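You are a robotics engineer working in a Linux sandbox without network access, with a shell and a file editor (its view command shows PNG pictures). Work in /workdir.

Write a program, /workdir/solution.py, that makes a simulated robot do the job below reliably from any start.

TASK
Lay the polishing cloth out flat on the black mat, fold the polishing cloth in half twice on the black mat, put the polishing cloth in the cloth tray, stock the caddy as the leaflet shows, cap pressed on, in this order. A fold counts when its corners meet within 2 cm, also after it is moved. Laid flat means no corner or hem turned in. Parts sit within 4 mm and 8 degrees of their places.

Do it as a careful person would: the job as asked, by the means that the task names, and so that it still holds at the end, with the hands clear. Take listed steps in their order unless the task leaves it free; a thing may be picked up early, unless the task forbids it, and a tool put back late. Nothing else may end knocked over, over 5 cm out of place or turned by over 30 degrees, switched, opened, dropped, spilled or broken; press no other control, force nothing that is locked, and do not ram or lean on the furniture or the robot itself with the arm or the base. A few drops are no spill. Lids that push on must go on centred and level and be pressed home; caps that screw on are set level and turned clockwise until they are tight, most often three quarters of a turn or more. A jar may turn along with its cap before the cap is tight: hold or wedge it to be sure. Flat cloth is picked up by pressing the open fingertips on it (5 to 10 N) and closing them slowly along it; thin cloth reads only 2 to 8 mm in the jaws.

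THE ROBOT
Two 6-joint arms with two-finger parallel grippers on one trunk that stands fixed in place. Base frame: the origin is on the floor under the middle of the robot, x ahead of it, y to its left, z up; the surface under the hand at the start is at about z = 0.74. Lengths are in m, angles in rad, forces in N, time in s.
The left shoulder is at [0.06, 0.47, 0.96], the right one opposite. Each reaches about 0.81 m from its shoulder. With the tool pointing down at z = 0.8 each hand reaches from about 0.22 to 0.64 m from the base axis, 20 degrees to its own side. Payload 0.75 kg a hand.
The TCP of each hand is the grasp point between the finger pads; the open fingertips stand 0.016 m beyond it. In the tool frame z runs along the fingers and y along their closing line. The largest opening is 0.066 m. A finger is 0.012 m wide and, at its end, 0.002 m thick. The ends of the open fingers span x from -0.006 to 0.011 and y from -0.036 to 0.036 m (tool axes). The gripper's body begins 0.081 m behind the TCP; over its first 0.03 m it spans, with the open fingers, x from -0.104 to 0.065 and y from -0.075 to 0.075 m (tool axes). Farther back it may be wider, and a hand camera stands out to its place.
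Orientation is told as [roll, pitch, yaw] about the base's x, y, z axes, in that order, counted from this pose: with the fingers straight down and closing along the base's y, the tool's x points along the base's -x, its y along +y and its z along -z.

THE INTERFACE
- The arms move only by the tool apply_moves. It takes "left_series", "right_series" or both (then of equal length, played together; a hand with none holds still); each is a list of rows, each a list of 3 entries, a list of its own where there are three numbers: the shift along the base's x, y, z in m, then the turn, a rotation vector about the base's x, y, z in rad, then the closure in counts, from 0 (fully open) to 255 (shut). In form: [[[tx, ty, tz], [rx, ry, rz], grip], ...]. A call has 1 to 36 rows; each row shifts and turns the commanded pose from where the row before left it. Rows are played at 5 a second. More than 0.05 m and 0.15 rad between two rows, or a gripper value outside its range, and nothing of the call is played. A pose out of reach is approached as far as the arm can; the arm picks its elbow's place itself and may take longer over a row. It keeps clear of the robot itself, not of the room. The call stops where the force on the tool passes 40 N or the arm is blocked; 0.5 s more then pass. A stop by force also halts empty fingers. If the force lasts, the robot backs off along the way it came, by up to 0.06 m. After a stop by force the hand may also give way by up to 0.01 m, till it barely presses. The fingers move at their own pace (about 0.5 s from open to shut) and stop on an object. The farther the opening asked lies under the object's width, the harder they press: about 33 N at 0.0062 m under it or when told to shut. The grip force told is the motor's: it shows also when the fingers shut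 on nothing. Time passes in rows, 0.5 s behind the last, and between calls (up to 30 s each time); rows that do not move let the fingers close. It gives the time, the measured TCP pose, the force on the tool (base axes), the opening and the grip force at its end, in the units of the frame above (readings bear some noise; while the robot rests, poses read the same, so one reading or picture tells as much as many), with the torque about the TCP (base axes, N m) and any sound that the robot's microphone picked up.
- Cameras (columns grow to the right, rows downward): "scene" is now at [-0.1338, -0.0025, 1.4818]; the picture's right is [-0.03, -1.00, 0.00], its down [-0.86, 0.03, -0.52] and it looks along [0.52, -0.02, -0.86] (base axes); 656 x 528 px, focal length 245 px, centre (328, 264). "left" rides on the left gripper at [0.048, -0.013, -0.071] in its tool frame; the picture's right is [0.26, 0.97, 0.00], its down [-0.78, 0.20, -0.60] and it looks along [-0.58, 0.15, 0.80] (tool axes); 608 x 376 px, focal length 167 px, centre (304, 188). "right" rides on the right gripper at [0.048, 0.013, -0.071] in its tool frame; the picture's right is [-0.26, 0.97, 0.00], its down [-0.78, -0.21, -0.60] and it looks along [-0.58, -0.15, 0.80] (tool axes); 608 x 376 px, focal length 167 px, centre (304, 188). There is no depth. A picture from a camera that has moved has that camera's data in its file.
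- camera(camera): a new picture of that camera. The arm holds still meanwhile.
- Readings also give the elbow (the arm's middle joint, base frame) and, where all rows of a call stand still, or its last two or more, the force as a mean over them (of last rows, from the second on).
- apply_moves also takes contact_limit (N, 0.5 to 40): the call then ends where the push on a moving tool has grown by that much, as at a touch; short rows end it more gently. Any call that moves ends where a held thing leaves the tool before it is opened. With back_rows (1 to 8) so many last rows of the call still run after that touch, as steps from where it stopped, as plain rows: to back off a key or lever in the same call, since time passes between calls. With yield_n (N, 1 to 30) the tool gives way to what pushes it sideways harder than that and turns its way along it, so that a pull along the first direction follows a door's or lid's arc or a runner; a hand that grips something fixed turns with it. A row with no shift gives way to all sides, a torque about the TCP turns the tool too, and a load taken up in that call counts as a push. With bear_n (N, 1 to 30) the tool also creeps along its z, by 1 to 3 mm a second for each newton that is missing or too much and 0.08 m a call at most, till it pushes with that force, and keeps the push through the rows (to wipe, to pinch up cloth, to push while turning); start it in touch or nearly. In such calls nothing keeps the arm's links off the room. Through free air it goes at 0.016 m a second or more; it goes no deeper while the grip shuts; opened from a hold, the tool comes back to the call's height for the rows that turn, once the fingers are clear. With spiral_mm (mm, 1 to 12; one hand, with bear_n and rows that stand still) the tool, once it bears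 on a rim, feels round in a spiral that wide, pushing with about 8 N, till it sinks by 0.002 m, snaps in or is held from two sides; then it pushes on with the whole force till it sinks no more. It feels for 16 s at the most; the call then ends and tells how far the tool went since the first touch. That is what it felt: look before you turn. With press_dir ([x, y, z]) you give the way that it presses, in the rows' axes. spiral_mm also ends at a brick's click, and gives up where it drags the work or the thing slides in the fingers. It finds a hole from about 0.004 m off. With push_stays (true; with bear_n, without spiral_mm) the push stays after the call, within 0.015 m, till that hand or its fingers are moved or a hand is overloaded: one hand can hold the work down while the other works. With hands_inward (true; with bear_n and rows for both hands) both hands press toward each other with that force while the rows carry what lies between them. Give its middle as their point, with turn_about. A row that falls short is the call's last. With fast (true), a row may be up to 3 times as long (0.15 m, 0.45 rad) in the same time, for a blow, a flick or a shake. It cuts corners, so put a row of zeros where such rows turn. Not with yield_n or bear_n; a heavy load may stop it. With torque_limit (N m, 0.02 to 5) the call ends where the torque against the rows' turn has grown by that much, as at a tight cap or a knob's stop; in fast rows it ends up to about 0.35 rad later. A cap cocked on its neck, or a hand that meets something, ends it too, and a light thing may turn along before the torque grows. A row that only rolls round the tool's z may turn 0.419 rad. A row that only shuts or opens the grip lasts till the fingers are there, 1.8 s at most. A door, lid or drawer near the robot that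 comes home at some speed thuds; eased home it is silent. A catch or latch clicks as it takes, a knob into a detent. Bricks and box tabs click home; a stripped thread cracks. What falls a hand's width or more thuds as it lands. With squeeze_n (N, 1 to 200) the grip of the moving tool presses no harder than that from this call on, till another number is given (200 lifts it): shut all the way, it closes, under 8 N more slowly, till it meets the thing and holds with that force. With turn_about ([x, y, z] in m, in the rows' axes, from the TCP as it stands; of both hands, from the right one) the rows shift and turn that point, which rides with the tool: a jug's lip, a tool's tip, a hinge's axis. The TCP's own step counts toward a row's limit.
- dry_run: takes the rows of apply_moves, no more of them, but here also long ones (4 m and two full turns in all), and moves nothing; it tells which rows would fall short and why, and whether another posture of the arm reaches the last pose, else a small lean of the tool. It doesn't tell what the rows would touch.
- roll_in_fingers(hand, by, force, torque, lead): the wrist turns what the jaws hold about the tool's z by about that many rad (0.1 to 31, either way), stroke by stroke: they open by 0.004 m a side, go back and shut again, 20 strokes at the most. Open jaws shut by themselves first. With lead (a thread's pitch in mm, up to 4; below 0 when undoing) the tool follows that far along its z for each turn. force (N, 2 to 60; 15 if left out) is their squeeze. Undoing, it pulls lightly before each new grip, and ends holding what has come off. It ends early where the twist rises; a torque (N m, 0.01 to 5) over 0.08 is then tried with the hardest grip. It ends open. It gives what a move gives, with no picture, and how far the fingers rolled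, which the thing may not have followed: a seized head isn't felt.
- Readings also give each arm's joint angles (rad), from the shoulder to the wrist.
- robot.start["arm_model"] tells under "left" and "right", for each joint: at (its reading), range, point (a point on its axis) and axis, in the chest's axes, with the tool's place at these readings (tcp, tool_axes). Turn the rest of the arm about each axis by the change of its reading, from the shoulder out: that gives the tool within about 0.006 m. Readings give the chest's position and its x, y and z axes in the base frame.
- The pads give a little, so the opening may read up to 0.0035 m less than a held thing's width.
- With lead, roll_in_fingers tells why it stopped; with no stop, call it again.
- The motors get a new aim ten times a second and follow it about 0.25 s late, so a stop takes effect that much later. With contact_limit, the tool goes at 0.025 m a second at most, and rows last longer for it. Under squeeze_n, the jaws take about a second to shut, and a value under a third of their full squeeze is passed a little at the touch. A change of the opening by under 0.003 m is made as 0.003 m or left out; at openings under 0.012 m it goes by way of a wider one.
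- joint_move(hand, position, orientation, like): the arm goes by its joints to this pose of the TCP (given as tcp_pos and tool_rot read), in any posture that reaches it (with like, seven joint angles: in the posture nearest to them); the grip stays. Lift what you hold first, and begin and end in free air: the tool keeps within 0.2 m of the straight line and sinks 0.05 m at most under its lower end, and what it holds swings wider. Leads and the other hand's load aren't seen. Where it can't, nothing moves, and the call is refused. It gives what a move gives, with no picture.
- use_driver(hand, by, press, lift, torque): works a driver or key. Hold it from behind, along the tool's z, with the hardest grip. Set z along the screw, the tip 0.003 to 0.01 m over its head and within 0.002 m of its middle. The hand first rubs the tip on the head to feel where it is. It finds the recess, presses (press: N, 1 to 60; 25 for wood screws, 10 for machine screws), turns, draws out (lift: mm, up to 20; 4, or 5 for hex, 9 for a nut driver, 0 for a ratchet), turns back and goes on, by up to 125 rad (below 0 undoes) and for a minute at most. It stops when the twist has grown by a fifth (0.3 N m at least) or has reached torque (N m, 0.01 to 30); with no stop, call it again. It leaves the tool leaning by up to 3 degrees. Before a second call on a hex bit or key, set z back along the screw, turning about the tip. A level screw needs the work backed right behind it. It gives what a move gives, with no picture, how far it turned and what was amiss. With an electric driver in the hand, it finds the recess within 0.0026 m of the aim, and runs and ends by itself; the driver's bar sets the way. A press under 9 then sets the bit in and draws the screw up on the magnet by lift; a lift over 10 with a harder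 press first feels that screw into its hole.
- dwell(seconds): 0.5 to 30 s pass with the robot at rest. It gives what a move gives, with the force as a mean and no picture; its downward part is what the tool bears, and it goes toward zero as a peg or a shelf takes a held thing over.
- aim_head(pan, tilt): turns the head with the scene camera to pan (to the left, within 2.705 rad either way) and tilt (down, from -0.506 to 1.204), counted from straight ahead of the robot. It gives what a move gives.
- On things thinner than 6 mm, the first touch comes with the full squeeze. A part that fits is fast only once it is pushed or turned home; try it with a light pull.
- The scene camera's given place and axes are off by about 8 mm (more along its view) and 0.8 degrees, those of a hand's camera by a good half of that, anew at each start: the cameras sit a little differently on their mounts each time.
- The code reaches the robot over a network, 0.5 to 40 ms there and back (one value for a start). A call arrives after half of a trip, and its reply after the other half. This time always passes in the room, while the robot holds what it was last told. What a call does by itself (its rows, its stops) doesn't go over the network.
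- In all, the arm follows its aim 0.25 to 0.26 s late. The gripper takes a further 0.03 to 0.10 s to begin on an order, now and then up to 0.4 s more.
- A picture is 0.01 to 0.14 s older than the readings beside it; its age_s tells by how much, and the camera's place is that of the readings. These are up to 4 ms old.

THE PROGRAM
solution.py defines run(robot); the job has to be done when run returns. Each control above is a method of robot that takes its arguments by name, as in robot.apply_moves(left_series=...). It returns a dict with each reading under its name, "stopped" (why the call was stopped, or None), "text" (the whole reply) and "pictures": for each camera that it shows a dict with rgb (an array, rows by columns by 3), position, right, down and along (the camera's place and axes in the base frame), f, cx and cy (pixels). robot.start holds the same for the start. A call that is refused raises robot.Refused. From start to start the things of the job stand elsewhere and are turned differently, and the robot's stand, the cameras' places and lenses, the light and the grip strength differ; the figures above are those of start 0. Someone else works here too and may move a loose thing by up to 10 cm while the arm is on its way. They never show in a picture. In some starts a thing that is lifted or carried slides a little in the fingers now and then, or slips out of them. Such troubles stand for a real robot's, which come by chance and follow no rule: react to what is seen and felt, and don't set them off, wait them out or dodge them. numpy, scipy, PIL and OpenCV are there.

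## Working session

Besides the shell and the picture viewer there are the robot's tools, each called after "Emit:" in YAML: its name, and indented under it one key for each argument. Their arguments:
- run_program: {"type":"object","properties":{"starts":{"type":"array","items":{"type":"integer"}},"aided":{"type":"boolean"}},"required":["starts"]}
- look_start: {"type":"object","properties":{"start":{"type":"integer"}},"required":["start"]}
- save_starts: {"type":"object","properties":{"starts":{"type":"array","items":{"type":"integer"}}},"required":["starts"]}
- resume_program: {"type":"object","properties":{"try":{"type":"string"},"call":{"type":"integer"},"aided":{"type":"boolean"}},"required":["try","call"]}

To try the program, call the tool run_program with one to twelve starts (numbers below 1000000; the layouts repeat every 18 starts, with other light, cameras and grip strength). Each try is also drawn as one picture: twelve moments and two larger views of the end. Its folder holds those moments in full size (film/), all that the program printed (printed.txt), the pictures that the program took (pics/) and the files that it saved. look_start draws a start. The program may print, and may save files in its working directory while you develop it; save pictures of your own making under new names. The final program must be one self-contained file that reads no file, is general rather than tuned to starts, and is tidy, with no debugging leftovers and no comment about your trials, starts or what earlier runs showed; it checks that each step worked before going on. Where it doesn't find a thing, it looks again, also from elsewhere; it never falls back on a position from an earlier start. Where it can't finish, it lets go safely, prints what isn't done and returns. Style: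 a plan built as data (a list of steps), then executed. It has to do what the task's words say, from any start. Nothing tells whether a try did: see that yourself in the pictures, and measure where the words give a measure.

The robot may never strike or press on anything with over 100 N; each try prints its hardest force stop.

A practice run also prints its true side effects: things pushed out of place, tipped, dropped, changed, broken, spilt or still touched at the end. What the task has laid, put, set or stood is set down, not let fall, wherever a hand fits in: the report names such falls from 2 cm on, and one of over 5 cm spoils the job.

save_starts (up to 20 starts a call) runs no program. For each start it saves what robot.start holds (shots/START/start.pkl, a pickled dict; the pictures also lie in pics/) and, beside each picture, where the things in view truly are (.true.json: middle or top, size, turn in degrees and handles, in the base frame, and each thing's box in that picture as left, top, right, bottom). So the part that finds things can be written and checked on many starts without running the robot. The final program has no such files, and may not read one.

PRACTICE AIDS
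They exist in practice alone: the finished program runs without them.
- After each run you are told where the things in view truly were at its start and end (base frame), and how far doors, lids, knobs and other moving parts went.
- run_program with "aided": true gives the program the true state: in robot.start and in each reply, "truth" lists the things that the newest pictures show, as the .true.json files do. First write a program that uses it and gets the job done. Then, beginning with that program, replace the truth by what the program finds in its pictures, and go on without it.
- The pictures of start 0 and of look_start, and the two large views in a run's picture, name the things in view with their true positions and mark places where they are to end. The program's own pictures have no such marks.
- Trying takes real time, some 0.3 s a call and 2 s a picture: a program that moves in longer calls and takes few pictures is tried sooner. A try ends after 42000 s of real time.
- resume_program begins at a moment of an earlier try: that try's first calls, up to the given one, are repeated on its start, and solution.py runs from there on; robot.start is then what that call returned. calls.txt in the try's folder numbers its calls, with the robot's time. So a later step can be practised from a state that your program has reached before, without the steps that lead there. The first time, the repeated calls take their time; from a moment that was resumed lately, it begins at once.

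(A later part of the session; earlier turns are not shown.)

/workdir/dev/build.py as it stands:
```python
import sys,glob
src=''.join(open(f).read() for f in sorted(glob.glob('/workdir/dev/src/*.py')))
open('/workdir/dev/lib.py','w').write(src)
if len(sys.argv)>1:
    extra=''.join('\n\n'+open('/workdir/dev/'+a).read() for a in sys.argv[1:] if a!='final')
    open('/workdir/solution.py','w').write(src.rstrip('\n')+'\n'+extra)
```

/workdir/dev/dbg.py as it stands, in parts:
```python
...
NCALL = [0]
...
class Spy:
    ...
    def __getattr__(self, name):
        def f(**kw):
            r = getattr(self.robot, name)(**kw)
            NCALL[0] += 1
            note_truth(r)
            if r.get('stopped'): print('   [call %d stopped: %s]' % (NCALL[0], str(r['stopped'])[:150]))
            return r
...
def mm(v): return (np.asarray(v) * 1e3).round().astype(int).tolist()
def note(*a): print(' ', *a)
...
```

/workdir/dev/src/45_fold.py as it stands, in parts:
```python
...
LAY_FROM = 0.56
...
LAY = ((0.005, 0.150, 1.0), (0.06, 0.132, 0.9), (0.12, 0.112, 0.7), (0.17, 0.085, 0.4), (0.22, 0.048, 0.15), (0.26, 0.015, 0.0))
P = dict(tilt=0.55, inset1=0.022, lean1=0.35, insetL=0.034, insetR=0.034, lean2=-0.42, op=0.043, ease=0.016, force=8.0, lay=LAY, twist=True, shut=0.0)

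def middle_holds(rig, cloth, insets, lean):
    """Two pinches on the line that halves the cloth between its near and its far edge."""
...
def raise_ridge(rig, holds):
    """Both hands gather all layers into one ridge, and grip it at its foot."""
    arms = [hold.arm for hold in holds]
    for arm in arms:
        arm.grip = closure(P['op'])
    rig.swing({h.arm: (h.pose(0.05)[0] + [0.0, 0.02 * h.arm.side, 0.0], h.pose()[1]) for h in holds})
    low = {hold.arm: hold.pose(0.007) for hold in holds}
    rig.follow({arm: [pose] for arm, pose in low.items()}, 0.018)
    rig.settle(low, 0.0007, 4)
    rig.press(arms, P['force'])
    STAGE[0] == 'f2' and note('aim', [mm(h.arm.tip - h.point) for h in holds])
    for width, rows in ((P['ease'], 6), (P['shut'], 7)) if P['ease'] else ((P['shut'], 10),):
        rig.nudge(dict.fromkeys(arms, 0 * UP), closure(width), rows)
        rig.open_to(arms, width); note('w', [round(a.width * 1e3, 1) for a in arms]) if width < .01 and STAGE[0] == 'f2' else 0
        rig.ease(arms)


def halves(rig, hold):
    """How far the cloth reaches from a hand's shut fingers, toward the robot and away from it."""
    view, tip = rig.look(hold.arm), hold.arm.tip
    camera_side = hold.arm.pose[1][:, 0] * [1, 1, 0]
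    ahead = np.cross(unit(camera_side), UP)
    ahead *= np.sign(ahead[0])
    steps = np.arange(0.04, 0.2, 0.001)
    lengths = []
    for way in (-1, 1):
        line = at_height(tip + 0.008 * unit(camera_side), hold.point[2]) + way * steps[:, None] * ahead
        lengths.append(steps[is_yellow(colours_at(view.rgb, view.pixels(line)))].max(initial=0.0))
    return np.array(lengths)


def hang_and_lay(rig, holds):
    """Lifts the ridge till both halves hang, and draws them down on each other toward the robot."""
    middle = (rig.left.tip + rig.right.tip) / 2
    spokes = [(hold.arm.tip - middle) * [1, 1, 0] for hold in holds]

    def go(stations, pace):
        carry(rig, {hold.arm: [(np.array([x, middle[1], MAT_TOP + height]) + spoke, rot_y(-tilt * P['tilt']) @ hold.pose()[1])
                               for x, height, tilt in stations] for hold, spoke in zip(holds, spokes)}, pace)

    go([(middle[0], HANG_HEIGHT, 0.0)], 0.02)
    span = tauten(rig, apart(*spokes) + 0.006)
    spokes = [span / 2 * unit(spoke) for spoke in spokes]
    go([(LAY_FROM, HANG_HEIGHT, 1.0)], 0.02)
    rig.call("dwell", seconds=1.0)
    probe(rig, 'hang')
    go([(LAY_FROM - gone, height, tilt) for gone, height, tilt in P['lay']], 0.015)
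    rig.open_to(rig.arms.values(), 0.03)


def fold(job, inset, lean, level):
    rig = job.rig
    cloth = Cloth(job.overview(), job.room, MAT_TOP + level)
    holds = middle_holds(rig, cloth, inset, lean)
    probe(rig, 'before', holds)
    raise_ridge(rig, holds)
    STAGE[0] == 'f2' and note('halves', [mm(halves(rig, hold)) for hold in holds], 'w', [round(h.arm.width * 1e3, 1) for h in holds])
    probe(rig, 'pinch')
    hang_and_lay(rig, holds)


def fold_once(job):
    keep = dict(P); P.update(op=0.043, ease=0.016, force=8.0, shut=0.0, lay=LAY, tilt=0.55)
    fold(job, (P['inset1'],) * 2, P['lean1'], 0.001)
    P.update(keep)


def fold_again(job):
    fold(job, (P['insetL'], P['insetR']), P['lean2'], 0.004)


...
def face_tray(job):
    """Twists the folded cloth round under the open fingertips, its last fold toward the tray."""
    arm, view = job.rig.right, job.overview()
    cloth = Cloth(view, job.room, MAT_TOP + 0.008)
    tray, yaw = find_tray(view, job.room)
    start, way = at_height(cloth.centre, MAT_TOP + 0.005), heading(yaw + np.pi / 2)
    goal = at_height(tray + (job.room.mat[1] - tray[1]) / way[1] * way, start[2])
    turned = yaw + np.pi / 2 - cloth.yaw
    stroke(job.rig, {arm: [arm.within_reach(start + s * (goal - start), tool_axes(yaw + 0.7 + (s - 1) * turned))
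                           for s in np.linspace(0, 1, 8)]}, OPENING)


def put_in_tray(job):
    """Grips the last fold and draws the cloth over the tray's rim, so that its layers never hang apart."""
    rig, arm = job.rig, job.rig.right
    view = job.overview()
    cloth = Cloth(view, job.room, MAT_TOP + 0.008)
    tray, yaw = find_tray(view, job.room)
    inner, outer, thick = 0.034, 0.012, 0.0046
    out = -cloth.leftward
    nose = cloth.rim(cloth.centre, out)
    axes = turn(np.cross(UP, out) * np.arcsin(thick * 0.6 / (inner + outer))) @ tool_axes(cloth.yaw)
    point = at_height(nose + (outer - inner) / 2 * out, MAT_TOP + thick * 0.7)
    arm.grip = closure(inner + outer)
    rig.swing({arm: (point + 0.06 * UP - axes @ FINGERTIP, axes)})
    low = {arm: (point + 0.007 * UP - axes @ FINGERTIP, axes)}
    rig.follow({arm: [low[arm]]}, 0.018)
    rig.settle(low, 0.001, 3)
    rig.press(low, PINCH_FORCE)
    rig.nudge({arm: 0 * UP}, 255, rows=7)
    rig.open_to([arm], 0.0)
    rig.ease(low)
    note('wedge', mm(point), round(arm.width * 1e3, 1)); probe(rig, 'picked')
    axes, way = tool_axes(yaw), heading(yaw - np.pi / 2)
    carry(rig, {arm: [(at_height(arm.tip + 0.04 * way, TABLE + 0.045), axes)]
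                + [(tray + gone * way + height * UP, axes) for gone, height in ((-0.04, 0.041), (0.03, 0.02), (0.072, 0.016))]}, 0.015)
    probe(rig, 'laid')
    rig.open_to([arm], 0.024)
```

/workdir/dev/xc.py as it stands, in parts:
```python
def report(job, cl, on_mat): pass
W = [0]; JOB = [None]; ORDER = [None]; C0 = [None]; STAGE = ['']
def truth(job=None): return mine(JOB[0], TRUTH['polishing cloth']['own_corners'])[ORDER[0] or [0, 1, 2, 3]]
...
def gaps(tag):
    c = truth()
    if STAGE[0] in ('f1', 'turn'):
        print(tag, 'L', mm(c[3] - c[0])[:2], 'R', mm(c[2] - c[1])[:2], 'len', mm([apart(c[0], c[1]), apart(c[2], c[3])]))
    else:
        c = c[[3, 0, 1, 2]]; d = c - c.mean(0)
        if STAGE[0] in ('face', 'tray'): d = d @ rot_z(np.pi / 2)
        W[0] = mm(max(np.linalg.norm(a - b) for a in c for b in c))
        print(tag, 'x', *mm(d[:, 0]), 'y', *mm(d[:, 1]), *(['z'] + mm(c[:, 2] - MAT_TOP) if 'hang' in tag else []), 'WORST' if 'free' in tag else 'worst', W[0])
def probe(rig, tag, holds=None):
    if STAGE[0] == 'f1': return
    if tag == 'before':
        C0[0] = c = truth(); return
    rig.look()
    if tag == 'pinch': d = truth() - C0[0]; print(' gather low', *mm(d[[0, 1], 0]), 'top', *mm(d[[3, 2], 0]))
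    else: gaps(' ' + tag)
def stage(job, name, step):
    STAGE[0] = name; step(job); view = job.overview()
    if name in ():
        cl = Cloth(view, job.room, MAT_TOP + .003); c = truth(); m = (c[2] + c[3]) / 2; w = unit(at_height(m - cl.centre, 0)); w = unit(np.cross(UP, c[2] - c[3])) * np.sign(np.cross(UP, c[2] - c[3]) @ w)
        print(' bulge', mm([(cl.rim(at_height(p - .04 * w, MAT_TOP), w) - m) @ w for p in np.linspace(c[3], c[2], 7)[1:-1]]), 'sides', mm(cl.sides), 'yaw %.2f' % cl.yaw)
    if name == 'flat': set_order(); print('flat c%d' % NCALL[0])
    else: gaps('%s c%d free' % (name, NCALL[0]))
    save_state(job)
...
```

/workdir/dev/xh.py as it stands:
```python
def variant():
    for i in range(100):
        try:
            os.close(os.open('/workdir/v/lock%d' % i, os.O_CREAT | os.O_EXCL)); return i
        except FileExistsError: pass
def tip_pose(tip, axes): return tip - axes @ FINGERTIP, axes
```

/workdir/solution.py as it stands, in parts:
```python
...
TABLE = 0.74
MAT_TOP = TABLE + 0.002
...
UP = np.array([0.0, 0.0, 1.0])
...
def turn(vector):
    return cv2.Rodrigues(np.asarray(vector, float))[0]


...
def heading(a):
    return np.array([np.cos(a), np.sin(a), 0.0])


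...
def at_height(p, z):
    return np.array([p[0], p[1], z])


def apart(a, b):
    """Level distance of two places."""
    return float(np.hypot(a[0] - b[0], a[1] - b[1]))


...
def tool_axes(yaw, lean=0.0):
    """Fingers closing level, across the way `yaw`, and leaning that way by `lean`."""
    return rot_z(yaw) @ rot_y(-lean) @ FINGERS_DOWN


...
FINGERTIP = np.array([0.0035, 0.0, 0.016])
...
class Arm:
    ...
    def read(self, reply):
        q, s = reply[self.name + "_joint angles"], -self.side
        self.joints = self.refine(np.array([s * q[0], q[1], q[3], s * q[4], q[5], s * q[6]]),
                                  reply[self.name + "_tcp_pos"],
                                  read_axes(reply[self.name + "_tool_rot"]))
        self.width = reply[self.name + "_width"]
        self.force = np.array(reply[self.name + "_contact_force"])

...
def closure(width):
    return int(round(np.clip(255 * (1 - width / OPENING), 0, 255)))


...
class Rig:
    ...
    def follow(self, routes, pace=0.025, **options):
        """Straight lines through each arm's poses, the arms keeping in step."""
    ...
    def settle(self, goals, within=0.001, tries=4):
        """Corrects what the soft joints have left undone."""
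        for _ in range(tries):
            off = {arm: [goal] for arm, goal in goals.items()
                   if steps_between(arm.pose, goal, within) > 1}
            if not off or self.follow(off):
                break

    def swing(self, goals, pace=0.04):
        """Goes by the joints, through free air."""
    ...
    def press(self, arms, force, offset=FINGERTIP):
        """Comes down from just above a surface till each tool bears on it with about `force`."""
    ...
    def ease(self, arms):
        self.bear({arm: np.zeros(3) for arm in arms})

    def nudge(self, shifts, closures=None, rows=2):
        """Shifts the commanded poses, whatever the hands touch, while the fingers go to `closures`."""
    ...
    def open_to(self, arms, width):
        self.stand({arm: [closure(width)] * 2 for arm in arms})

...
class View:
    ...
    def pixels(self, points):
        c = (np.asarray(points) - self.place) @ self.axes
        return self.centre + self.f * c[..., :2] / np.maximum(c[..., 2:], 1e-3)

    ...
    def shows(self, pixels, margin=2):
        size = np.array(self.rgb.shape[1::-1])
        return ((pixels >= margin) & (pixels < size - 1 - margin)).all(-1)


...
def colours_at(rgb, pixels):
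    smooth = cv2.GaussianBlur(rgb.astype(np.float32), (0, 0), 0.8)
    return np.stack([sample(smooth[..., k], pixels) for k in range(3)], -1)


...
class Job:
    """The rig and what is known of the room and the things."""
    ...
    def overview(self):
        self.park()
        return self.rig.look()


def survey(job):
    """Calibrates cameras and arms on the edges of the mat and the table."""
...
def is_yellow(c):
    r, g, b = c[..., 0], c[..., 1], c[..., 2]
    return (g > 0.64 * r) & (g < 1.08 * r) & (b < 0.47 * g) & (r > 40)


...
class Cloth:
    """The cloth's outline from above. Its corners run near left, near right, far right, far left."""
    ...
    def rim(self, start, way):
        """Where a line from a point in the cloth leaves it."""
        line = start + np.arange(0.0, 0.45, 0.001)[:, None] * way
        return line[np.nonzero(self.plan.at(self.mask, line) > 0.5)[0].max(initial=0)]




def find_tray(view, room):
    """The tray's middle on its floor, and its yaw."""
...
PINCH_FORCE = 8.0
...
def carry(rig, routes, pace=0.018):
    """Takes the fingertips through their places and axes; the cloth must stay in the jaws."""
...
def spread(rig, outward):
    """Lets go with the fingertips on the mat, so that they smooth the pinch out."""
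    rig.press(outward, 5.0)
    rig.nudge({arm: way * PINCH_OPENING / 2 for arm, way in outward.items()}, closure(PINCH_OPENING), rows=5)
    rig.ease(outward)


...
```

Emit:
run_program:
  starts: [127,129,131,132,133,134,135,136,137,138,139,141]
  aided: true

```text
start 127: the program ran to its end; ended at 290 s after 184 calls; force stops 0; side effects: none; picture: runs/084_start127/film.png
truly, at the start (base frame, m): polishing cloth middle [0.363, 0.262, 0.742], its own corners [[0.219, 0.43, 0.741], [0.197, 0.129, 0.738], [0.5, 0.102, 0.744], [0.522, 0.401, 0.741]], 100% lying open; black mat top [0.455, -0.05, 0.742], turned -90.0 degrees; cloth tray top [0.397, -0.404, 0.744], turned -90.0 degrees; cleaning caddy middle [0.551, 0.267, 0.756], turned -114.0 degrees; dropper bottle middle [0.555, -0.472, 0.78], turned 18.0 degrees; dust blower middle [0.697, -0.512, 0.797], turned 58.0 degrees; swab tube middle [0.541, -0.601, 0.78], turned 134.0 degrees; dropper cap middle [0.569, -0.357, 0.75], turned -67.0 degrees; cloth tray middle [0.397, -0.404, 0.752], turned -90.0 degrees
truly, at the end (base frame, m): polishing cloth middle [0.39, -0.427, 0.749], its own corners [[0.31, -0.354, 0.746], [0.328, -0.354, 0.748], [0.322, -0.354, 0.751], [0.317, -0.356, 0.745]], 27% lying open; black mat top [0.455, -0.05, 0.742], turned -90.0 degrees; cloth tray top [0.397, -0.404, 0.744], turned -90.0 degrees; cleaning caddy middle [0.551, 0.267, 0.756], turned -114.0 degrees; dropper bottle middle [0.555, -0.472, 0.78], turned 18.0 degrees; dust blower middle [0.697, -0.512, 0.797], turned 58.0 degrees; swab tube middle [0.541, -0.601, 0.78], turned 134.0 degrees; dropper cap middle [0.569, -0.357, 0.75], turned -67.0 degrees; cloth tray middle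 [0.397, -0.404, 0.752], turned -90.0 degrees
{}
flat c73
f1 c102 free L [-6, -4] R [2, -3] len [303, 302]
turn c112 free L [4, -5] R [3, 3] len [301, 300]
  aim [[-4, 4, 1], [-3, -4, 2]]
  w [3.7, 2.2]
  halves [[132, 136], [135, 131]] w [3.7, 2.2]
 gather low 13 -16 top 11 -16
 hang x -12 -12 7 16 y 3 10 -9 -5 z 30 24 25 32 worst 33
f2 c148 free x -11 3 5 3 y 2 8 -9 -2 WORST 20
face c163 free x -10 4 3 2 y 4 8 -9 -2 WORST 18
  wedge [380, -119, 745] 3.0
 picked x -9 4 4 0 y 4 8 -9 -3 worst 18
 laid x -2 0 1 1 y 2 9 -9 -3 worst 18
tray c184 free x -2 0 1 1 y 2 9 -9 -3 WORST 18

start 129: the program ran to its end; ended at 304 s after 192 calls; force stops 0; side effects: none; picture: runs/084_start129/film.png
truly, at the start (base frame, m): polishing cloth middle [0.396, 0.272, 0.743], its own corners [[0.224, 0.409, 0.741], [0.261, 0.109, 0.743], [0.56, 0.15, 0.751], [0.527, 0.436, 0.741]], 100% lying open; black mat top [0.455, -0.05, 0.742], turned -90.0 degrees; cloth tray top [0.388, -0.415, 0.744], turned -90.0 degrees; cleaning caddy middle [0.555, 0.283, 0.756], turned -100.0 degrees; dropper bottle middle [0.709, -0.347, 0.78], turned -117.0 degrees; dust blower middle [0.411, -0.589, 0.797], turned 131.0 degrees; swab tube middle [0.656, -0.523, 0.78], turned -160.0 degrees; dropper cap middle [0.55, -0.29, 0.75], turned 29.0 degrees; cloth tray middle [0.388, -0.415, 0.752], turned -90.0 degrees
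truly, at the end (base frame, m): polishing cloth middle [0.389, -0.429, 0.748], its own corners [[0.312, -0.349, 0.747], [0.326, -0.349, 0.749], [0.323, -0.364, 0.752], [0.318, -0.36, 0.745]], 27% lying open; black mat top [0.455, -0.05, 0.742], turned -90.0 degrees; cloth tray top [0.388, -0.415, 0.744], turned -90.0 degrees; cleaning caddy middle [0.555, 0.283, 0.756], turned -100.0 degrees; dropper bottle middle [0.709, -0.347, 0.78], turned -117.0 degrees; dust blower middle [0.411, -0.589, 0.797], turned 131.0 degrees; swab tube middle [0.656, -0.523, 0.78], turned -160.0 degrees; dropper cap middle [0.55, -0.29, 0.75], turned 29.0 degrees; cloth tray middle [0.388, -0.415, 0.752], turned -90.0 degrees
{}
flat c77
f1 c110 free L [-4, -6] R [-2, -4] len [303, 301]
turn c123 free L [6, -4] R [4, -1] len [301, 299]
  aim [[-3, 4, 1], [0, 0, 2]]
  w [3.4, 2.0]
  halves [[130, 136], [138, 132]] w [3.4, 2.0]
 gather low 15 -15 top 12 -16
 hang x -13 -13 11 15 y 5 11 -8 -7 z 31 25 27 34 worst 34
f2 c159 free x -12 3 6 2 y 0 8 -5 -4 WORST 19
face c174 free x -12 4 5 2 y 1 8 -5 -3 WORST 18
  wedge [378, -113, 745] 6.4
 picked x -10 6 6 -1 y 2 8 -6 -4 worst 18
 laid x -4 7 7 -9 y 1 8 -6 -3 worst 20
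tray c192 free x -5 6 7 -8 y 2 8 -6 -3 WORST 19

start 131: the program ran to its end; ended at 296 s after 195 calls; force stops 0; side effects: none; picture: runs/084_start131/film.png
truly, at the start (base frame, m): polishing cloth middle [0.409, 0.319, 0.741], its own corners [[0.254, 0.477, 0.741], [0.251, 0.175, 0.741], [0.555, 0.167, 0.742], [0.558, 0.467, 0.741]], 100% lying open; black mat top [0.455, -0.05, 0.742], turned -90.0 degrees; cloth tray top [0.38, -0.397, 0.744], turned -94.0 degrees; cleaning caddy middle [0.594, 0.324, 0.756], turned 98.0 degrees; dropper bottle middle [0.705, -0.269, 0.78], turned 14.0 degrees; dust blower middle [0.714, -0.375, 0.797], turned 174.0 degrees; swab tube middle [0.567, -0.531, 0.78], turned 108.0 degrees; dropper cap middle [0.612, -0.306, 0.75], turned 33.0 degrees; cloth tray middle [0.38, -0.397, 0.752], turned -94.0 degrees
truly, at the end (base frame, m): polishing cloth middle [0.372, -0.416, 0.748], its own corners [[0.297, -0.33, 0.745], [0.315, -0.331, 0.746], [0.311, -0.339, 0.751], [0.301, -0.353, 0.745]], 28% lying open; black mat top [0.455, -0.05, 0.742], turned -90.0 degrees; cloth tray top [0.38, -0.397, 0.744], turned -94.0 degrees; cleaning caddy middle [0.594, 0.324, 0.756], turned 98.0 degrees; dropper bottle middle [0.705, -0.269, 0.78], turned 14.0 degrees; dust blower middle [0.714, -0.375, 0.797], turned 174.0 degrees; swab tube middle [0.567, -0.531, 0.78], turned 108.0 degrees; dropper cap middle [0.612, -0.306, 0.75], turned 33.0 degrees; cloth tray middle [0.38, -0.397, 0.752], turned -94.0 degrees
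{'ease': 0.008, 'force': 12}
flat c83
f1 c115 free L [-3, -5] R [0, -4] len [302, 301]
turn c127 free L [4, -2] R [5, 0] len [300, 301]
  aim [[0, 2, 1], [-2, -2, 2]]
   [call 137 stopped: stopped in row 6 (right hand): the held thing left the tool; the commanded pose is now the measured one]
  w [7.5, 9.0]
   [call 140 stopped: stopped in row 2 (left hand): the held thing left the tool; the commanded pose is now the measured one]
  w [4.1, 2.3]
  halves [[127, 133], [123, 132]] w [4.1, 2.3]
 gather low 15 -15 top 32 -19
 hang x -10 -9 -2 21 y 10 12 -12 -11 z 41 22 28 34 worst 40
f2 c161 free x -19 8 6 6 y 7 11 -10 -7 WORST 31
face c174 free x -16 10 4 3 y 10 9 -11 -7 WORST 30
  wedge [383, -119, 745] 7.8
 picked x -16 10 4 1 y 10 8 -11 -8 worst 29
 laid x -14 9 7 -1 y 5 9 -9 -4 worst 25
tray c195 free x -15 8 7 -1 y 5 9 -9 -5 WORST 26

start 132: the program ran to its end; ended at 282 s after 182 calls; force stops 0; side effects: none; picture: runs/084_start132/film.png
truly, at the start (base frame, m): polishing cloth middle [0.333, 0.284, 0.739], its own corners [[0.195, 0.444, 0.712], [0.194, 0.141, 0.707], [0.476, 0.131, 0.744], [0.481, 0.433, 0.741]], 100% lying open; black mat top [0.455, -0.05, 0.742], turned -90.0 degrees; cloth tray top [0.365, -0.395, 0.744], turned -90.0 degrees; cleaning caddy middle [0.591, 0.314, 0.756], turned 40.0 degrees; dropper bottle middle [0.611, -0.399, 0.78], turned -141.0 degrees; dust blower middle [0.501, -0.579, 0.797], turned -57.0 degrees; swab tube middle [0.602, -0.299, 0.78], turned -66.0 degrees; dropper cap middle [0.647, -0.464, 0.75], turned -48.0 degrees; cloth tray middle [0.365, -0.395, 0.752], turned -90.0 degrees
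truly, at the end (base frame, m): polishing cloth middle [0.364, -0.413, 0.75], its own corners [[0.288, -0.335, 0.747], [0.306, -0.336, 0.748], [0.298, -0.343, 0.752], [0.292, -0.339, 0.745]], 25% lying open; black mat top [0.455, -0.05, 0.742], turned -90.0 degrees; cloth tray top [0.365, -0.395, 0.744], turned -90.0 degrees; cleaning caddy middle [0.591, 0.314, 0.756], turned 40.0 degrees; dropper bottle middle [0.611, -0.399, 0.78], turned -141.0 degrees; dust blower middle [0.501, -0.579, 0.797], turned -57.0 degrees; swab tube middle [0.602, -0.299, 0.78], turned -66.0 degrees; dropper cap middle [0.647, -0.464, 0.75], turned -48.0 degrees; cloth tray middle [0.365, -0.395, 0.752], turned -90.0 degrees
{'ease': 0}
flat c76
f1 c106 free L [-4, -3] R [3, -2] len [303, 302]
turn c118 free L [2, -5] R [2, 3] len [301, 300]
  aim [[-3, 3, 2], [-2, -2, 3]]
  w [3.4, 1.7]
  halves [[131, 131], [132, 131]] w [3.4, 1.7]
 gather low 9 -22 top 10 -26
 hang x -11 -10 6 16 y 5 13 -8 -9 z 35 34 34 40 worst 35
f2 c151 free x -12 3 5 5 y 5 10 -9 -7 WORST 22
face c162 free x -12 4 4 4 y 6 11 -9 -7 WORST 23
  wedge [352, -118, 745] 6.1
 picked x -8 7 5 -3 y 7 9 -10 -5 worst 21
 laid x 0 3 2 -5 y 4 8 -10 -3 worst 18
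tray c182 free x -1 3 2 -5 y 4 8 -10 -2 WORST 18

start 133: the program ran to its end; ended at 305 s after 196 calls; force stops 0; side effects: none; picture: runs/084_start133/film.png
truly, at the start (base frame, m): polishing cloth middle [0.383, 0.274, 0.742], its own corners [[0.263, 0.46, 0.741], [0.201, 0.164, 0.74], [0.495, 0.096, 0.744], [0.547, 0.388, 0.775]], 100% lying open; black mat top [0.455, -0.05, 0.742], turned -90.0 degrees; cloth tray top [0.373, -0.416, 0.744], turned -93.0 degrees; cleaning caddy middle [0.571, 0.316, 0.756], turned 100.0 degrees; dropper bottle middle [0.59, -0.338, 0.78], turned 133.0 degrees; dust blower middle [0.572, -0.589, 0.797], turned -32.0 degrees; swab tube middle [0.599, -0.509, 0.78], turned -102.0 degrees; dropper cap middle [0.652, -0.345, 0.75], turned -81.0 degrees; cloth tray middle [0.373, -0.416, 0.752], turned -93.0 degrees
truly, at the end (base frame, m): polishing cloth middle [0.364, -0.427, 0.749], its own corners [[0.283, -0.349, 0.745], [0.302, -0.347, 0.746], [0.298, -0.356, 0.751], [0.285, -0.368, 0.745]], 29% lying open; black mat top [0.455, -0.05, 0.742], turned -90.0 degrees; cloth tray top [0.373, -0.416, 0.744], turned -93.0 degrees; cleaning caddy middle [0.571, 0.316, 0.756], turned 100.0 degrees; dropper bottle middle [0.59, -0.338, 0.78], turned 133.0 degrees; dust blower middle [0.572, -0.589, 0.797], turned -32.0 degrees; swab tube middle [0.599, -0.509, 0.78], turned -102.0 degrees; dropper cap middle [0.652, -0.345, 0.75], turned -81.0 degrees; cloth tray middle [0.373, -0.416, 0.752], turned -93.0 degrees
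{'ease': 0}
flat c85
f1 c117 free L [1, -6] R [-4, -4] len [303, 302]
turn c130 free L [6, 1] R [4, -3] len [302, 300]
  aim [[-1, 1, 2], [-4, -5, 2]]
   [call 141 stopped: stopped in row 8 (right hand): the held thing left the tool; the commanded pose is now the measured one]
  w [4.3, 3.0]
  halves [[129, 135], [126, 130]] w [4.3, 3.0]
 gather low 17 -16 top 32 -17
 hang x -20 -16 16 19 y 17 15 -16 -15 z 45 25 30 37 worst 51
f2 c161 free x -20 6 6 7 y 13 8 -13 -9 WORST 36
face c177 free x -18 7 5 5 y 14 7 -13 -9 WORST 35
  wedge [362, -126, 745] 3.0
 picked x -13 11 8 -6 y 12 5 -14 -4 worst 33
 laid x -13 6 7 -1 y 7 9 -10 -6 worst 26
tray c196 free x -13 6 8 -1 y 7 9 -10 -6 WORST 27

start 134: the program ran to its end; ended at 249 s after 159 calls; force stops 0; side effects: none; picture: runs/084_start134/film.png
truly, at the start (base frame, m): polishing cloth middle [0.363, 0.347, 0.741], its own corners [[0.224, 0.52, 0.741], [0.193, 0.219, 0.736], [0.493, 0.181, 0.742], [0.525, 0.482, 0.741]], 100% lying open; black mat top [0.455, -0.05, 0.742], turned -90.0 degrees; cloth tray top [0.375, -0.396, 0.744], turned -87.0 degrees; cleaning caddy middle [0.609, 0.339, 0.756], turned 52.0 degrees; dropper bottle middle [0.566, -0.418, 0.78], turned 56.0 degrees; dust blower middle [0.505, -0.565, 0.797], turned -72.0 degrees; swab tube middle [0.727, -0.376, 0.78], turned 8.0 degrees; dropper cap middle [0.556, -0.346, 0.75], turned 36.0 degrees; cloth tray middle [0.375, -0.396, 0.752], turned -87.0 degrees
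truly, at the end (base frame, m): polishing cloth middle [0.383, -0.057, 0.747], its own corners [[0.457, -0.101, 0.743], [0.5, -0.083, 0.743], [0.432, 0.046, 0.746], [0.42, 0.061, 0.744]], 38% lying open; black mat top [0.455, -0.05, 0.742], turned -90.0 degrees; cloth tray top [0.375, -0.396, 0.744], turned -87.0 degrees; cleaning caddy middle [0.609, 0.339, 0.756], turned 52.0 degrees; dropper bottle middle [0.566, -0.418, 0.78], turned 56.0 degrees; dust blower middle [0.505, -0.565, 0.797], turned -72.0 degrees; swab tube middle [0.727, -0.376, 0.78], turned 8.0 degrees; dropper cap middle [0.556, -0.346, 0.75], turned 36.0 degrees; cloth tray middle [0.375, -0.396, 0.752], turned -87.0 degrees
{'ease': 0.008, 'force': 12}
flat c78
f1 c112 free L [-2, -5] R [-4, -4] len [303, 302]
turn c124 free L [5, -2] R [3, -3] len [302, 300]
  aim [[-3, 4, 2], [-1, -2, 2]]
   [call 135 stopped: stopped in row 6 (left hand): the held thing left the tool; the commanded pose is now the measured one]
  w [7.5, 8.2]
  w [2.0, 2.0]
  halves [[138, 199], [138, 199]] w [2.0, 2.0]
 gather low 5 -10 top 9 -21
 hang x 8 -81 53 21 y 74 -76 -66 68 z 30 1 1 34 worst 180
f2 c159 free x -33 5 48 -21 y 80 -82 -63 65 WORST 166

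start 135: the program ran to its end; ended at 305 s after 185 calls; force stops 0; side effects: none; picture: runs/084_start135/film.png
truly, at the start (base frame, m): polishing cloth middle [0.35, 0.335, 0.74], its own corners [[0.223, 0.517, 0.741], [0.19, 0.22, 0.706], [0.468, 0.161, 0.743], [0.521, 0.458, 0.741]], 100% lying open; black mat top [0.455, -0.05, 0.742], turned -90.0 degrees; cloth tray top [0.394, -0.402, 0.744], turned -95.0 degrees; cleaning caddy middle [0.578, 0.24, 0.756], turned -138.0 degrees; dropper bottle middle [0.579, -0.333, 0.78], turned -178.0 degrees; dust blower middle [0.579, -0.467, 0.797], turned 62.0 degrees; swab tube middle [0.652, -0.556, 0.78], turned -134.0 degrees; dropper cap middle [0.582, -0.547, 0.75], turned -125.0 degrees; cloth tray middle [0.394, -0.402, 0.752], turned -95.0 degrees
truly, at the end (base frame, m): polishing cloth middle [0.395, -0.428, 0.749], its own corners [[0.331, -0.342, 0.746], [0.336, -0.344, 0.748], [0.339, -0.345, 0.751], [0.332, -0.354, 0.745]], 26% lying open; black mat top [0.455, -0.05, 0.742], turned -90.0 degrees; cloth tray top [0.394, -0.402, 0.744], turned -95.0 degrees; cleaning caddy middle [0.578, 0.24, 0.756], turned -138.0 degrees; dropper bottle middle [0.579, -0.333, 0.78], turned -178.0 degrees; dust blower middle [0.579, -0.467, 0.797], turned 62.0 degrees; swab tube middle [0.652, -0.556, 0.78], turned -134.0 degrees; dropper cap middle [0.582, -0.547, 0.75], turned -125.0 degrees; cloth tray middle [0.394, -0.402, 0.752], turned -95.0 degrees
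{'ease': 0.008, 'force': 12}
flat c78
f1 c109 free L [-1, -5] R [-4, -4] len [303, 302]
turn c120 free L [5, 0] R [4, -3] len [303, 302]
  aim [[-3, 3, 1], [-2, -3, 2]]
   [call 130 stopped: stopped in row 5 (right hand): the held thing left the tool; the commanded pose is now the measured one]
  w [7.2, 8.0]
  w [4.0, 1.8]
  halves [[132, 135], [137, 145]] w [4.0, 1.8]
 gather low 14 -20 top 13 -20
 hang x -19 -19 15 23 y 3 7 0 -9 z 35 30 34 36 worst 44
f2 c153 free x -13 3 4 6 y 1 6 -1 -5 WORST 19
face c164 free x -13 4 4 5 y 3 4 -2 -6 WORST 20
  wedge [413, -117, 745] 4.0
 picked x -12 5 4 3 y 3 4 -2 -5 worst 17
 laid x -8 4 2 1 y 2 4 -2 -5 worst 13
tray c185 free x -8 4 2 1 y 2 4 -1 -4 WORST 13

start 136: the program ran to its end; ended at 227 s after 149 calls; force stops 0; side effects: none; picture: runs/084_start136/film.png
truly, at the start (base frame, m): polishing cloth middle [0.418, 0.292, 0.743], its own corners [[0.298, 0.476, 0.741], [0.238, 0.181, 0.741], [0.534, 0.117, 0.744], [0.588, 0.389, 0.744]], 100% lying open; black mat top [0.455, -0.05, 0.742], turned -90.0 degrees; cloth tray top [0.408, -0.408, 0.744], turned -95.0 degrees; cleaning caddy middle [0.598, 0.298, 0.756], turned 126.0 degrees; dropper bottle middle [0.617, -0.411, 0.78], turned 164.0 degrees; dust blower middle [0.481, -0.591, 0.797], turned -20.0 degrees; swab tube middle [0.666, -0.576, 0.78], turned 98.0 degrees; dropper cap middle [0.685, -0.323, 0.75], turned 83.0 degrees; cloth tray middle [0.408, -0.408, 0.752], turned -95.0 degrees
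truly, at the end (base frame, m): polishing cloth middle [0.374, -0.053, 0.748], its own corners [[0.443, -0.073, 0.743], [0.481, -0.138, 0.743], [0.42, 0.056, 0.745], [0.398, 0.08, 0.744]], 37% lying open; black mat top [0.455, -0.05, 0.742], turned -90.0 degrees; cloth tray top [0.408, -0.408, 0.744], turned -95.0 degrees; cleaning caddy middle [0.598, 0.298, 0.756], turned 126.0 degrees; dropper bottle middle [0.617, -0.411, 0.78], turned 164.0 degrees; dust blower middle [0.481, -0.591, 0.797], turned -20.0 degrees; swab tube middle [0.666, -0.576, 0.78], turned 98.0 degrees; dropper cap middle [0.685, -0.323, 0.75], turned 83.0 degrees; cloth tray middle [0.408, -0.408, 0.752], turned -95.0 degrees
{'op': 0.05, 'force': 12, 'shut': 0.003}
flat c70
f1 c101 free L [-5, -6] R [-6, -4] len [302, 300]
turn c115 free L [5, -5] R [3, -5] len [297, 295]
  aim [[-1, 1, 1], [-3, -3, 2]]
  w [9.4, 2.8]
  halves [[129, 133], [136, 134]] w [9.4, 2.8]
 gather low 11 -19 top 20 -20
 hang x 9 -67 27 30 y 74 -68 -51 45 z 45 1 1 32 worst 167
f2 c149 free x -37 7 45 -15 y 99 -54 -119 75 WORST 233

start 137: the program ran to its end; ended at 293 s after 178 calls; force stops 0; side effects: none; picture: runs/084_start137/film.png
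truly, at the start (base frame, m): polishing cloth middle [0.35, 0.292, 0.74], its own corners [[0.216, 0.469, 0.741], [0.188, 0.169, 0.713], [0.475, 0.123, 0.742], [0.516, 0.422, 0.741]], 100% lying open; black mat top [0.455, -0.1, 0.742], turned -90.0 degrees; cloth tray top [0.373, -0.461, 0.744], turned -88.0 degrees; cleaning caddy middle [0.615, 0.242, 0.756], turned -178.0 degrees; dropper bottle middle [0.527, -0.577, 0.78], turned 100.0 degrees; dust blower middle [0.695, -0.478, 0.797], turned -38.0 degrees; swab tube middle [0.597, -0.456, 0.78], turned -54.0 degrees; dropper cap middle [0.632, -0.402, 0.75], turned -170.0 degrees; cloth tray middle [0.373, -0.461, 0.752], turned -88.0 degrees
truly, at the end (base frame, m): polishing cloth middle [0.361, -0.063, 0.749], its own corners [[0.441, 0.018, 0.743], [0.441, -0.002, 0.744], [0.434, 0.007, 0.748], [0.391, -0.047, 0.743]], 28% lying open; black mat top [0.455, -0.1, 0.742], turned -90.0 degrees; cloth tray top [0.373, -0.461, 0.744], turned -88.0 degrees; cleaning caddy middle [0.615, 0.242, 0.756], turned -178.0 degrees; dropper bottle middle [0.527, -0.577, 0.78], turned 100.0 degrees; dust blower middle [0.695, -0.478, 0.797], turned -38.0 degrees; swab tube middle [0.597, -0.456, 0.78], turned -54.0 degrees; dropper cap middle [0.632, -0.402, 0.75], turned -170.0 degrees; cloth tray middle [0.373, -0.461, 0.752], turned -88.0 degrees
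{'op': 0.05, 'force': 12, 'shut': 0.003}
flat c98
f1 c129 free L [-4, -5] R [-4, -4] len [303, 302]
turn c142 free L [5, -3] R [3, -3] len [302, 300]
  aim [[-3, 4, 1], [-1, -2, 2]]
   [call 156 stopped: stopped in row 6 (left hand): the held thing left the tool; the commanded pose is now the measured one]
  w [3.8, 3.8]
  halves [[131, 131], [127, 137]] w [3.8, 2.8]
 gather low 13 -17 top 26 -38
 hang x -27 -10 17 20 y -17 16 -3 4 z 48 22 23 42 worst 52
f2 c178 free x -35 14 14 7 y -41 24 4 13 WORST 82

start 138: the program ran to its end; ended at 249 s after 161 calls; force stops 0; side effects: none; picture: runs/084_start138/film.png
truly, at the start (base frame, m): polishing cloth middle [0.349, 0.283, 0.74], its own corners [[0.189, 0.424, 0.716], [0.208, 0.123, 0.741], [0.51, 0.147, 0.742], [0.481, 0.448, 0.741]], 100% lying open; black mat top [0.455, -0.1, 0.742], turned -90.0 degrees; cloth tray top [0.368, -0.452, 0.744], turned -88.0 degrees; cleaning caddy middle [0.593, 0.322, 0.756], turned -171.0 degrees; dropper bottle middle [0.646, -0.459, 0.78], turned 123.0 degrees; dust blower middle [0.528, -0.578, 0.797], turned 176.0 degrees; swab tube middle [0.45, -0.627, 0.78], turned -31.0 degrees; dropper cap middle [0.686, -0.524, 0.75], turned -96.0 degrees; cloth tray middle [0.368, -0.452, 0.752], turned -88.0 degrees
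truly, at the end (base frame, m): polishing cloth middle [0.367, -0.037, 0.751], its own corners [[0.418, 0.056, 0.743], [0.421, 0.046, 0.745], [0.405, 0.068, 0.747], [0.399, -0.023, 0.754]], 29% lying open; black mat top [0.455, -0.1, 0.742], turned -90.0 degrees; cloth tray top [0.368, -0.452, 0.744], turned -88.0 degrees; cleaning caddy middle [0.593, 0.322, 0.756], turned -171.0 degrees; dropper bottle middle [0.646, -0.459, 0.78], turned 123.0 degrees; dust blower middle [0.528, -0.578, 0.797], turned 176.0 degrees; swab tube middle [0.45, -0.627, 0.78], turned -31.0 degrees; dropper cap middle [0.686, -0.524, 0.75], turned -96.0 degrees; cloth tray middle [0.368, -0.452, 0.752], turned -88.0 degrees
{'op': 0.05, 'force': 12, 'shut': 0.003}
flat c83
f1 c113 free L [1, -8] R [1, -6] len [303, 301]
turn c127 free L [7, 1] R [6, 1] len [302, 301]
  aim [[-2, 3, 1], [-1, -4, 2]]
   [call 140 stopped: stopped in row 7 (left hand): the held thing left the tool; the commanded pose is now the measured one]
  w [3.8, 4.2]
  halves [[129, 130], [125, 134]] w [3.8, 2.9]
 gather low 20 -14 top 29 -26
 hang x -6 -2 7 1 y -24 5 0 20 z 48 30 35 52 worst 45
f2 c161 free x -12 7 10 -6 y -60 19 9 31 WORST 91

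start 139: the program ran to its end; ended at 281 s after 180 calls; force stops 0; side effects: none; picture: runs/084_start139/film.png
truly, at the start (base frame, m): polishing cloth middle [0.355, 0.367, 0.74], its own corners [[0.24, 0.557, 0.741], [0.191, 0.264, 0.702], [0.462, 0.185, 0.742], [0.533, 0.479, 0.741]], 100% lying open; black mat top [0.455, -0.05, 0.742], turned -90.0 degrees; cloth tray top [0.408, -0.308, 0.745], turned 87.0 degrees; cleaning caddy middle [0.537, 0.284, 0.756], turned -101.0 degrees; dropper bottle middle [0.512, -0.464, 0.78], turned 158.0 degrees; dust blower middle [0.656, -0.552, 0.797], turned 6.0 degrees; swab tube middle [0.441, -0.505, 0.78], turned -87.0 degrees; dropper cap middle [0.684, -0.435, 0.75], turned 91.0 degrees; cloth tray middle [0.408, -0.308, 0.753], turned 87.0 degrees
truly, at the end (base frame, m): polishing cloth middle [0.409, -0.325, 0.75], its own corners [[0.341, -0.241, 0.748], [0.351, -0.241, 0.751], [0.344, -0.254, 0.754], [0.343, -0.253, 0.747]], 27% lying open; black mat top [0.455, -0.05, 0.742], turned -90.0 degrees; cloth tray top [0.408, -0.308, 0.745], turned 87.0 degrees; cleaning caddy middle [0.537, 0.284, 0.756], turned -101.0 degrees; dropper bottle middle [0.512, -0.464, 0.78], turned 158.0 degrees; dust blower middle [0.656, -0.552, 0.797], turned 6.0 degrees; swab tube middle [0.441, -0.505, 0.78], turned -87.0 degrees; dropper cap middle [0.684, -0.435, 0.75], turned 91.0 degrees; cloth tray middle [0.408, -0.308, 0.753], turned 87.0 degrees
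{}
flat c80
f1 c109 free L [0, -5] R [3, -2] len [303, 300]
turn c120 free L [5, -1] R [4, 2] len [301, 300]
  aim [[-5, 4, 0], [-1, -4, 2]]
  w [3.5, 1.8]
  halves [[131, 134], [138, 137]] w [3.5, 1.8]
 gather low 12 -21 top 11 -23
 hang x -15 -15 9 20 y 1 3 -4 0 z 34 27 31 38 worst 37
f2 c153 free x -11 2 6 3 y 1 5 -4 -1 WORST 17
face c163 free x -10 4 4 2 y 2 5 -5 -1 WORST 16
   [call 168 stopped: stopped in row 6 (right hand): the held thing left the tool; the commanded pose is now the measured one]
  wedge [419, -115, 745] 3.2
 picked x -9 5 6 -3 y 2 5 -5 -2 worst 17
 laid x -6 6 5 -6 y 2 4 -6 0 worst 14
tray c180 free x -6 6 6 -7 y 2 4 -6 1 WORST 15

start 141: the program ran to its end; ended at 308 s after 186 calls; force stops 0; side effects: none; picture: runs/084_start141/film.png
truly, at the start (base frame, m): polishing cloth middle [0.346, 0.282, 0.74], its own corners [[0.213, 0.46, 0.741], [0.192, 0.161, 0.704], [0.47, 0.111, 0.744], [0.513, 0.411, 0.741]], 100% lying open; black mat top [0.455, -0.05, 0.742], turned -90.0 degrees; cloth tray top [0.393, -0.436, 0.744], turned -88.0 degrees; cleaning caddy middle [0.597, 0.25, 0.756], turned 102.0 degrees; dropper bottle middle [0.652, -0.333, 0.78], turned -154.0 degrees; dust blower middle [0.711, -0.5, 0.797], turned -66.0 degrees; swab tube middle [0.629, -0.405, 0.78], turned 26.0 degrees; dropper cap middle [0.553, -0.335, 0.75], turned 77.0 degrees; cloth tray middle [0.393, -0.436, 0.752], turned -88.0 degrees
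truly, at the end (base frame, m): polishing cloth middle [0.401, -0.454, 0.748], its own corners [[0.339, -0.364, 0.745], [0.344, -0.366, 0.747], [0.336, -0.378, 0.751], [0.337, -0.381, 0.745]], 28% lying open; black mat top [0.455, -0.05, 0.742], turned -90.0 degrees; cloth tray top [0.393, -0.436, 0.744], turned -88.0 degrees; cleaning caddy middle [0.597, 0.25, 0.756], turned 102.0 degrees; dropper bottle middle [0.652, -0.333, 0.78], turned -154.0 degrees; dust blower middle [0.711, -0.5, 0.797], turned -66.0 degrees; swab tube middle [0.629, -0.405, 0.78], turned 26.0 degrees; dropper cap middle [0.553, -0.335, 0.75], turned 77.0 degrees; cloth tray middle [0.393, -0.436, 0.752], turned -88.0 degrees
{'ease': 0}
flat c82
f1 c113 free L [-3, -5] R [-2, -3] len [303, 301]
turn c125 free L [4, -3] R [3, 0] len [302, 301]
  aim [[0, 2, 2], [-3, -3, 3]]
  w [7.7, 2.2]
  halves [[128, 136], [125, 199]] w [5.3, 2.0]
 gather low 16 -17 top 26 -17
 hang x -13 -10 10 14 y 5 10 -5 -11 z 42 27 30 36 worst 33
f2 c158 free x -15 5 6 4 y -1 1 0 -1 WORST 22
face c169 free x -16 6 6 3 y -1 1 1 -1 WORST 22
  wedge [393, -115, 745] 2.9
 picked x -15 7 8 0 y 1 1 0 -1 worst 22
 laid x -9 9 6 -6 y 2 0 -5 3 worst 18
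tray c186 free x -9 8 6 -6 y 2 0 -5 3 WORST 17
```

```bash
cd /workdir
python3 - <<'EOF'
s=open('dev/src/45_fold.py').read()
a=s.index('def fold(job'); b=s.index('def fold_once')
s=s[:a]+'''def fold(job, insets, lean, level, layers):
    rig = job.rig
    for attempt in range(4):
        cloth = Cloth(job.overview(), job.room, MAT_TOP + level)
        holds = middle_holds(rig, cloth, np.add(insets, 0.003 * attempt), lean)
        probe(rig, 'before', holds)
        raise_ridge(rig, holds)
        lengths = np.array([halves(rig, hold) for hold in holds])
        STAGE[0] == 'f2' and note('halves', *mm(lengths.ravel()), 'w', *[round(h.arm.width * 1e3, 1) for h in holds])
        probe(rig, 'pinch')
        if layers == 1 or (rig.left.width > 0.0026 and lengths.min() > 0.1285 and np.abs(lengths[:, 0] - lengths[:, 1]).max() < 0.013):
            break
        if attempt < 3:
            spread(rig, dict.fromkeys(rig.arms.values(), 0 * UP))
    hang_and_lay(rig, holds)


'''+s[b:]
s=s.replace("P['lean1'], 0.001)","P['lean1'], 0.001, 1)").replace("P['lean2'], 0.004)","P['lean2'], 0.004, 2)")
s=s.replace("    STAGE[0] == 'f2' and note('aim', [mm(h.arm.tip - h.point) for h in holds])\n","")
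s=s.replace("; note('w', [round(a.width * 1e3, 1) for a in arms]) if width < .01 and STAGE[0] == 'f2' else 0","")
s=s.replace("go([(LAY_FROM, HANG","go([(P['from'], HANG").replace("go([(LAY_FROM - gone","go([(P['from'] - gone").replace("twist=True,","inner2=0.034, tilt2=0.0, tidy=True, **{'from': 0.56},").replace("**{'from': 0.56}, shut=0.0)","shut=0.0, **{'from': 0.56})")
s=s.replace("lay=LAY, tilt=0.55)\n","lay=LAY, tilt=0.55, **{'from': 0.56})\n")
s=s.replace("lengths.append(steps[is_yellow(colours_at(view.rgb, view.pixels(line)))].max(initial=0.0))",
"pixels = view.pixels(line)\n        lengths.append(steps[is_yellow(colours_at(view.rgb, pixels)) & view.shows(pixels)].max(initial=0.0))")
s=s.replace("(job.room.mat[1] - tray[1]) / way[1]","(job.room.mat[1] + 0.07 - tray[1]) / way[1]")
s=s[:s.index('def put_in_tray')]+'''def grip_fold(job, cloth, inner=0.034):
    """One fingertip presses on the layers behind the last fold, the other scoops the fold up."""
    rig, arm = job.rig, job.rig.right
    outer, thick = 0.012, 0.0046
    out = -cloth.leftward
    nose = cloth.rim(cloth.centre, out)
    axes = turn(np.cross(UP, out) * np.arcsin(thick * 0.6 / (inner + outer))) @ tool_axes(cloth.yaw)
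    point = at_height(nose + (outer - inner) / 2 * out, MAT_TOP + thick * 0.7)
    arm.grip = closure(inner + outer)
    rig.swing({arm: (point + 0.06 * UP - axes @ FINGERTIP, axes)})
    low = {arm: (point + 0.007 * UP - axes @ FINGERTIP, axes)}
    rig.follow({arm: [low[arm]]}, 0.018)
    rig.settle(low, 0.001, 3)
    rig.press(low, PINCH_FORCE)
    rig.nudge({arm: 0 * UP}, 255, rows=7)
    rig.open_to([arm], 0.0)
    rig.ease(low)


def tidy(job):
    rig, arm = job.rig, job.rig.right
    cloth = Cloth(job.overview(), job.room, MAT_TOP + 0.008)
    grip_fold(job, cloth); probe(rig, 'picked')
    start, way = at_height(arm.tip, MAT_TOP), -cloth.leftward
    carry(rig, {arm: [(start + gone * way + height * UP, tool_axes(cloth.yaw)) for gone, height in ((0.02, 0.03), (0.05, 0.03), (0.09, 0.014))]}, 0.015)
    rig.open_to([arm], 0.024)


def put_in_tray(job):
    """Grips the last fold and draws the cloth over the tray's rim, so that its layers never hang apart."""
    rig, arm = job.rig, job.rig.right
    view = job.overview()
    cloth = Cloth(view, job.room, MAT_TOP + 0.008)
    tray, yaw = find_tray(view, job.room)
    grip_fold(job, cloth, P['inner2']); probe(rig, 'picked')
    axes, way = tool_axes(yaw), heading(yaw - np.pi / 2)
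    carry(rig, {arm: [(at_height(arm.tip + 0.04 * way, TABLE + 0.045), axes)]
                + [(tray + gone * way + height * UP, axes) for gone, height in ((-0.04, 0.041), (0.03, 0.02), (0.072, 0.016))]}, 0.015)
    rig.open_to([arm], 0.024)


'''
open('dev/src/45_fold.py','w').write(s)
s=open('dev/xc.py').read()
s=s.replace("in ('face', 'tray'): d =","in ('face', 'tidy', 'tray'): d =")
s=s.replace("    else: gaps('%s c%d free' % (name, NCALL[0]))","    elif name in QUIET: pass\n    else: gaps('%s c%d free' % (name, NCALL[0]))").replace("W = [0];","QUIET = []; W = [0];").replace("; print('flat c%d' % NCALL[0])","")
s=s.replace("            if r.get('stopped')","XX")
open('dev/xc.py','w').write(s)
s=open('dev/dbg.py').read()
s=s.replace("if r.get('stopped'): print(","if r.get('stopped') and 'left the tool' not in r['stopped']: print(")
open('dev/dbg.py','w').write(s)
EOF
cat > dev/x36.py <<'EOF'
LB = ((0.0, 0.150, 1.0), (0.05, 0.132, 1.0), (0.10, 0.108, 0.9), (0.15, 0.07, 0.6), (0.20, 0.025, 0.4), (0.22, 0.014, 0.3), (0.30, 0.012, 0.0))
B = {'lay': LB, 'from': .60}
SETS = [dict(), B, dict(inner2=.024), dict(inner2=.024, **B)]
def main(robot):
    V = variant() % len(SETS); P.update(SETS[V]); print('V', V); QUIET.extend(['f1', 'face'])
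    job = JOB[0] = Job(Spy(robot)); survey(job)
    for name, step in (('flat', lay_flat), ('f1', fold_once), ('turn', turn_strip), ('f2', fold_again), ('face', face_tray), ('tidy', tidy), ('tray', put_in_tray)):
        stage(job, name, step)
        if W[0] > 45: break
EOF
python3 dev/build.py dbg.py xh.py xc.py x36.py; python3 -c "import solution"; rm -f v/lock*; grep -n "^P = " solution.py
```

```text
1064:P = dict(tilt=0.55, inset1=0.022, lean1=0.35, insetL=0.034, insetR=0.034, lean2=-0.42, op=0.043, ease=0.016, force=8.0, lay=LAY, inner2=0.034, tilt2=0.0, tidy=True, shut=0.0, **{'from': 0.56})
```

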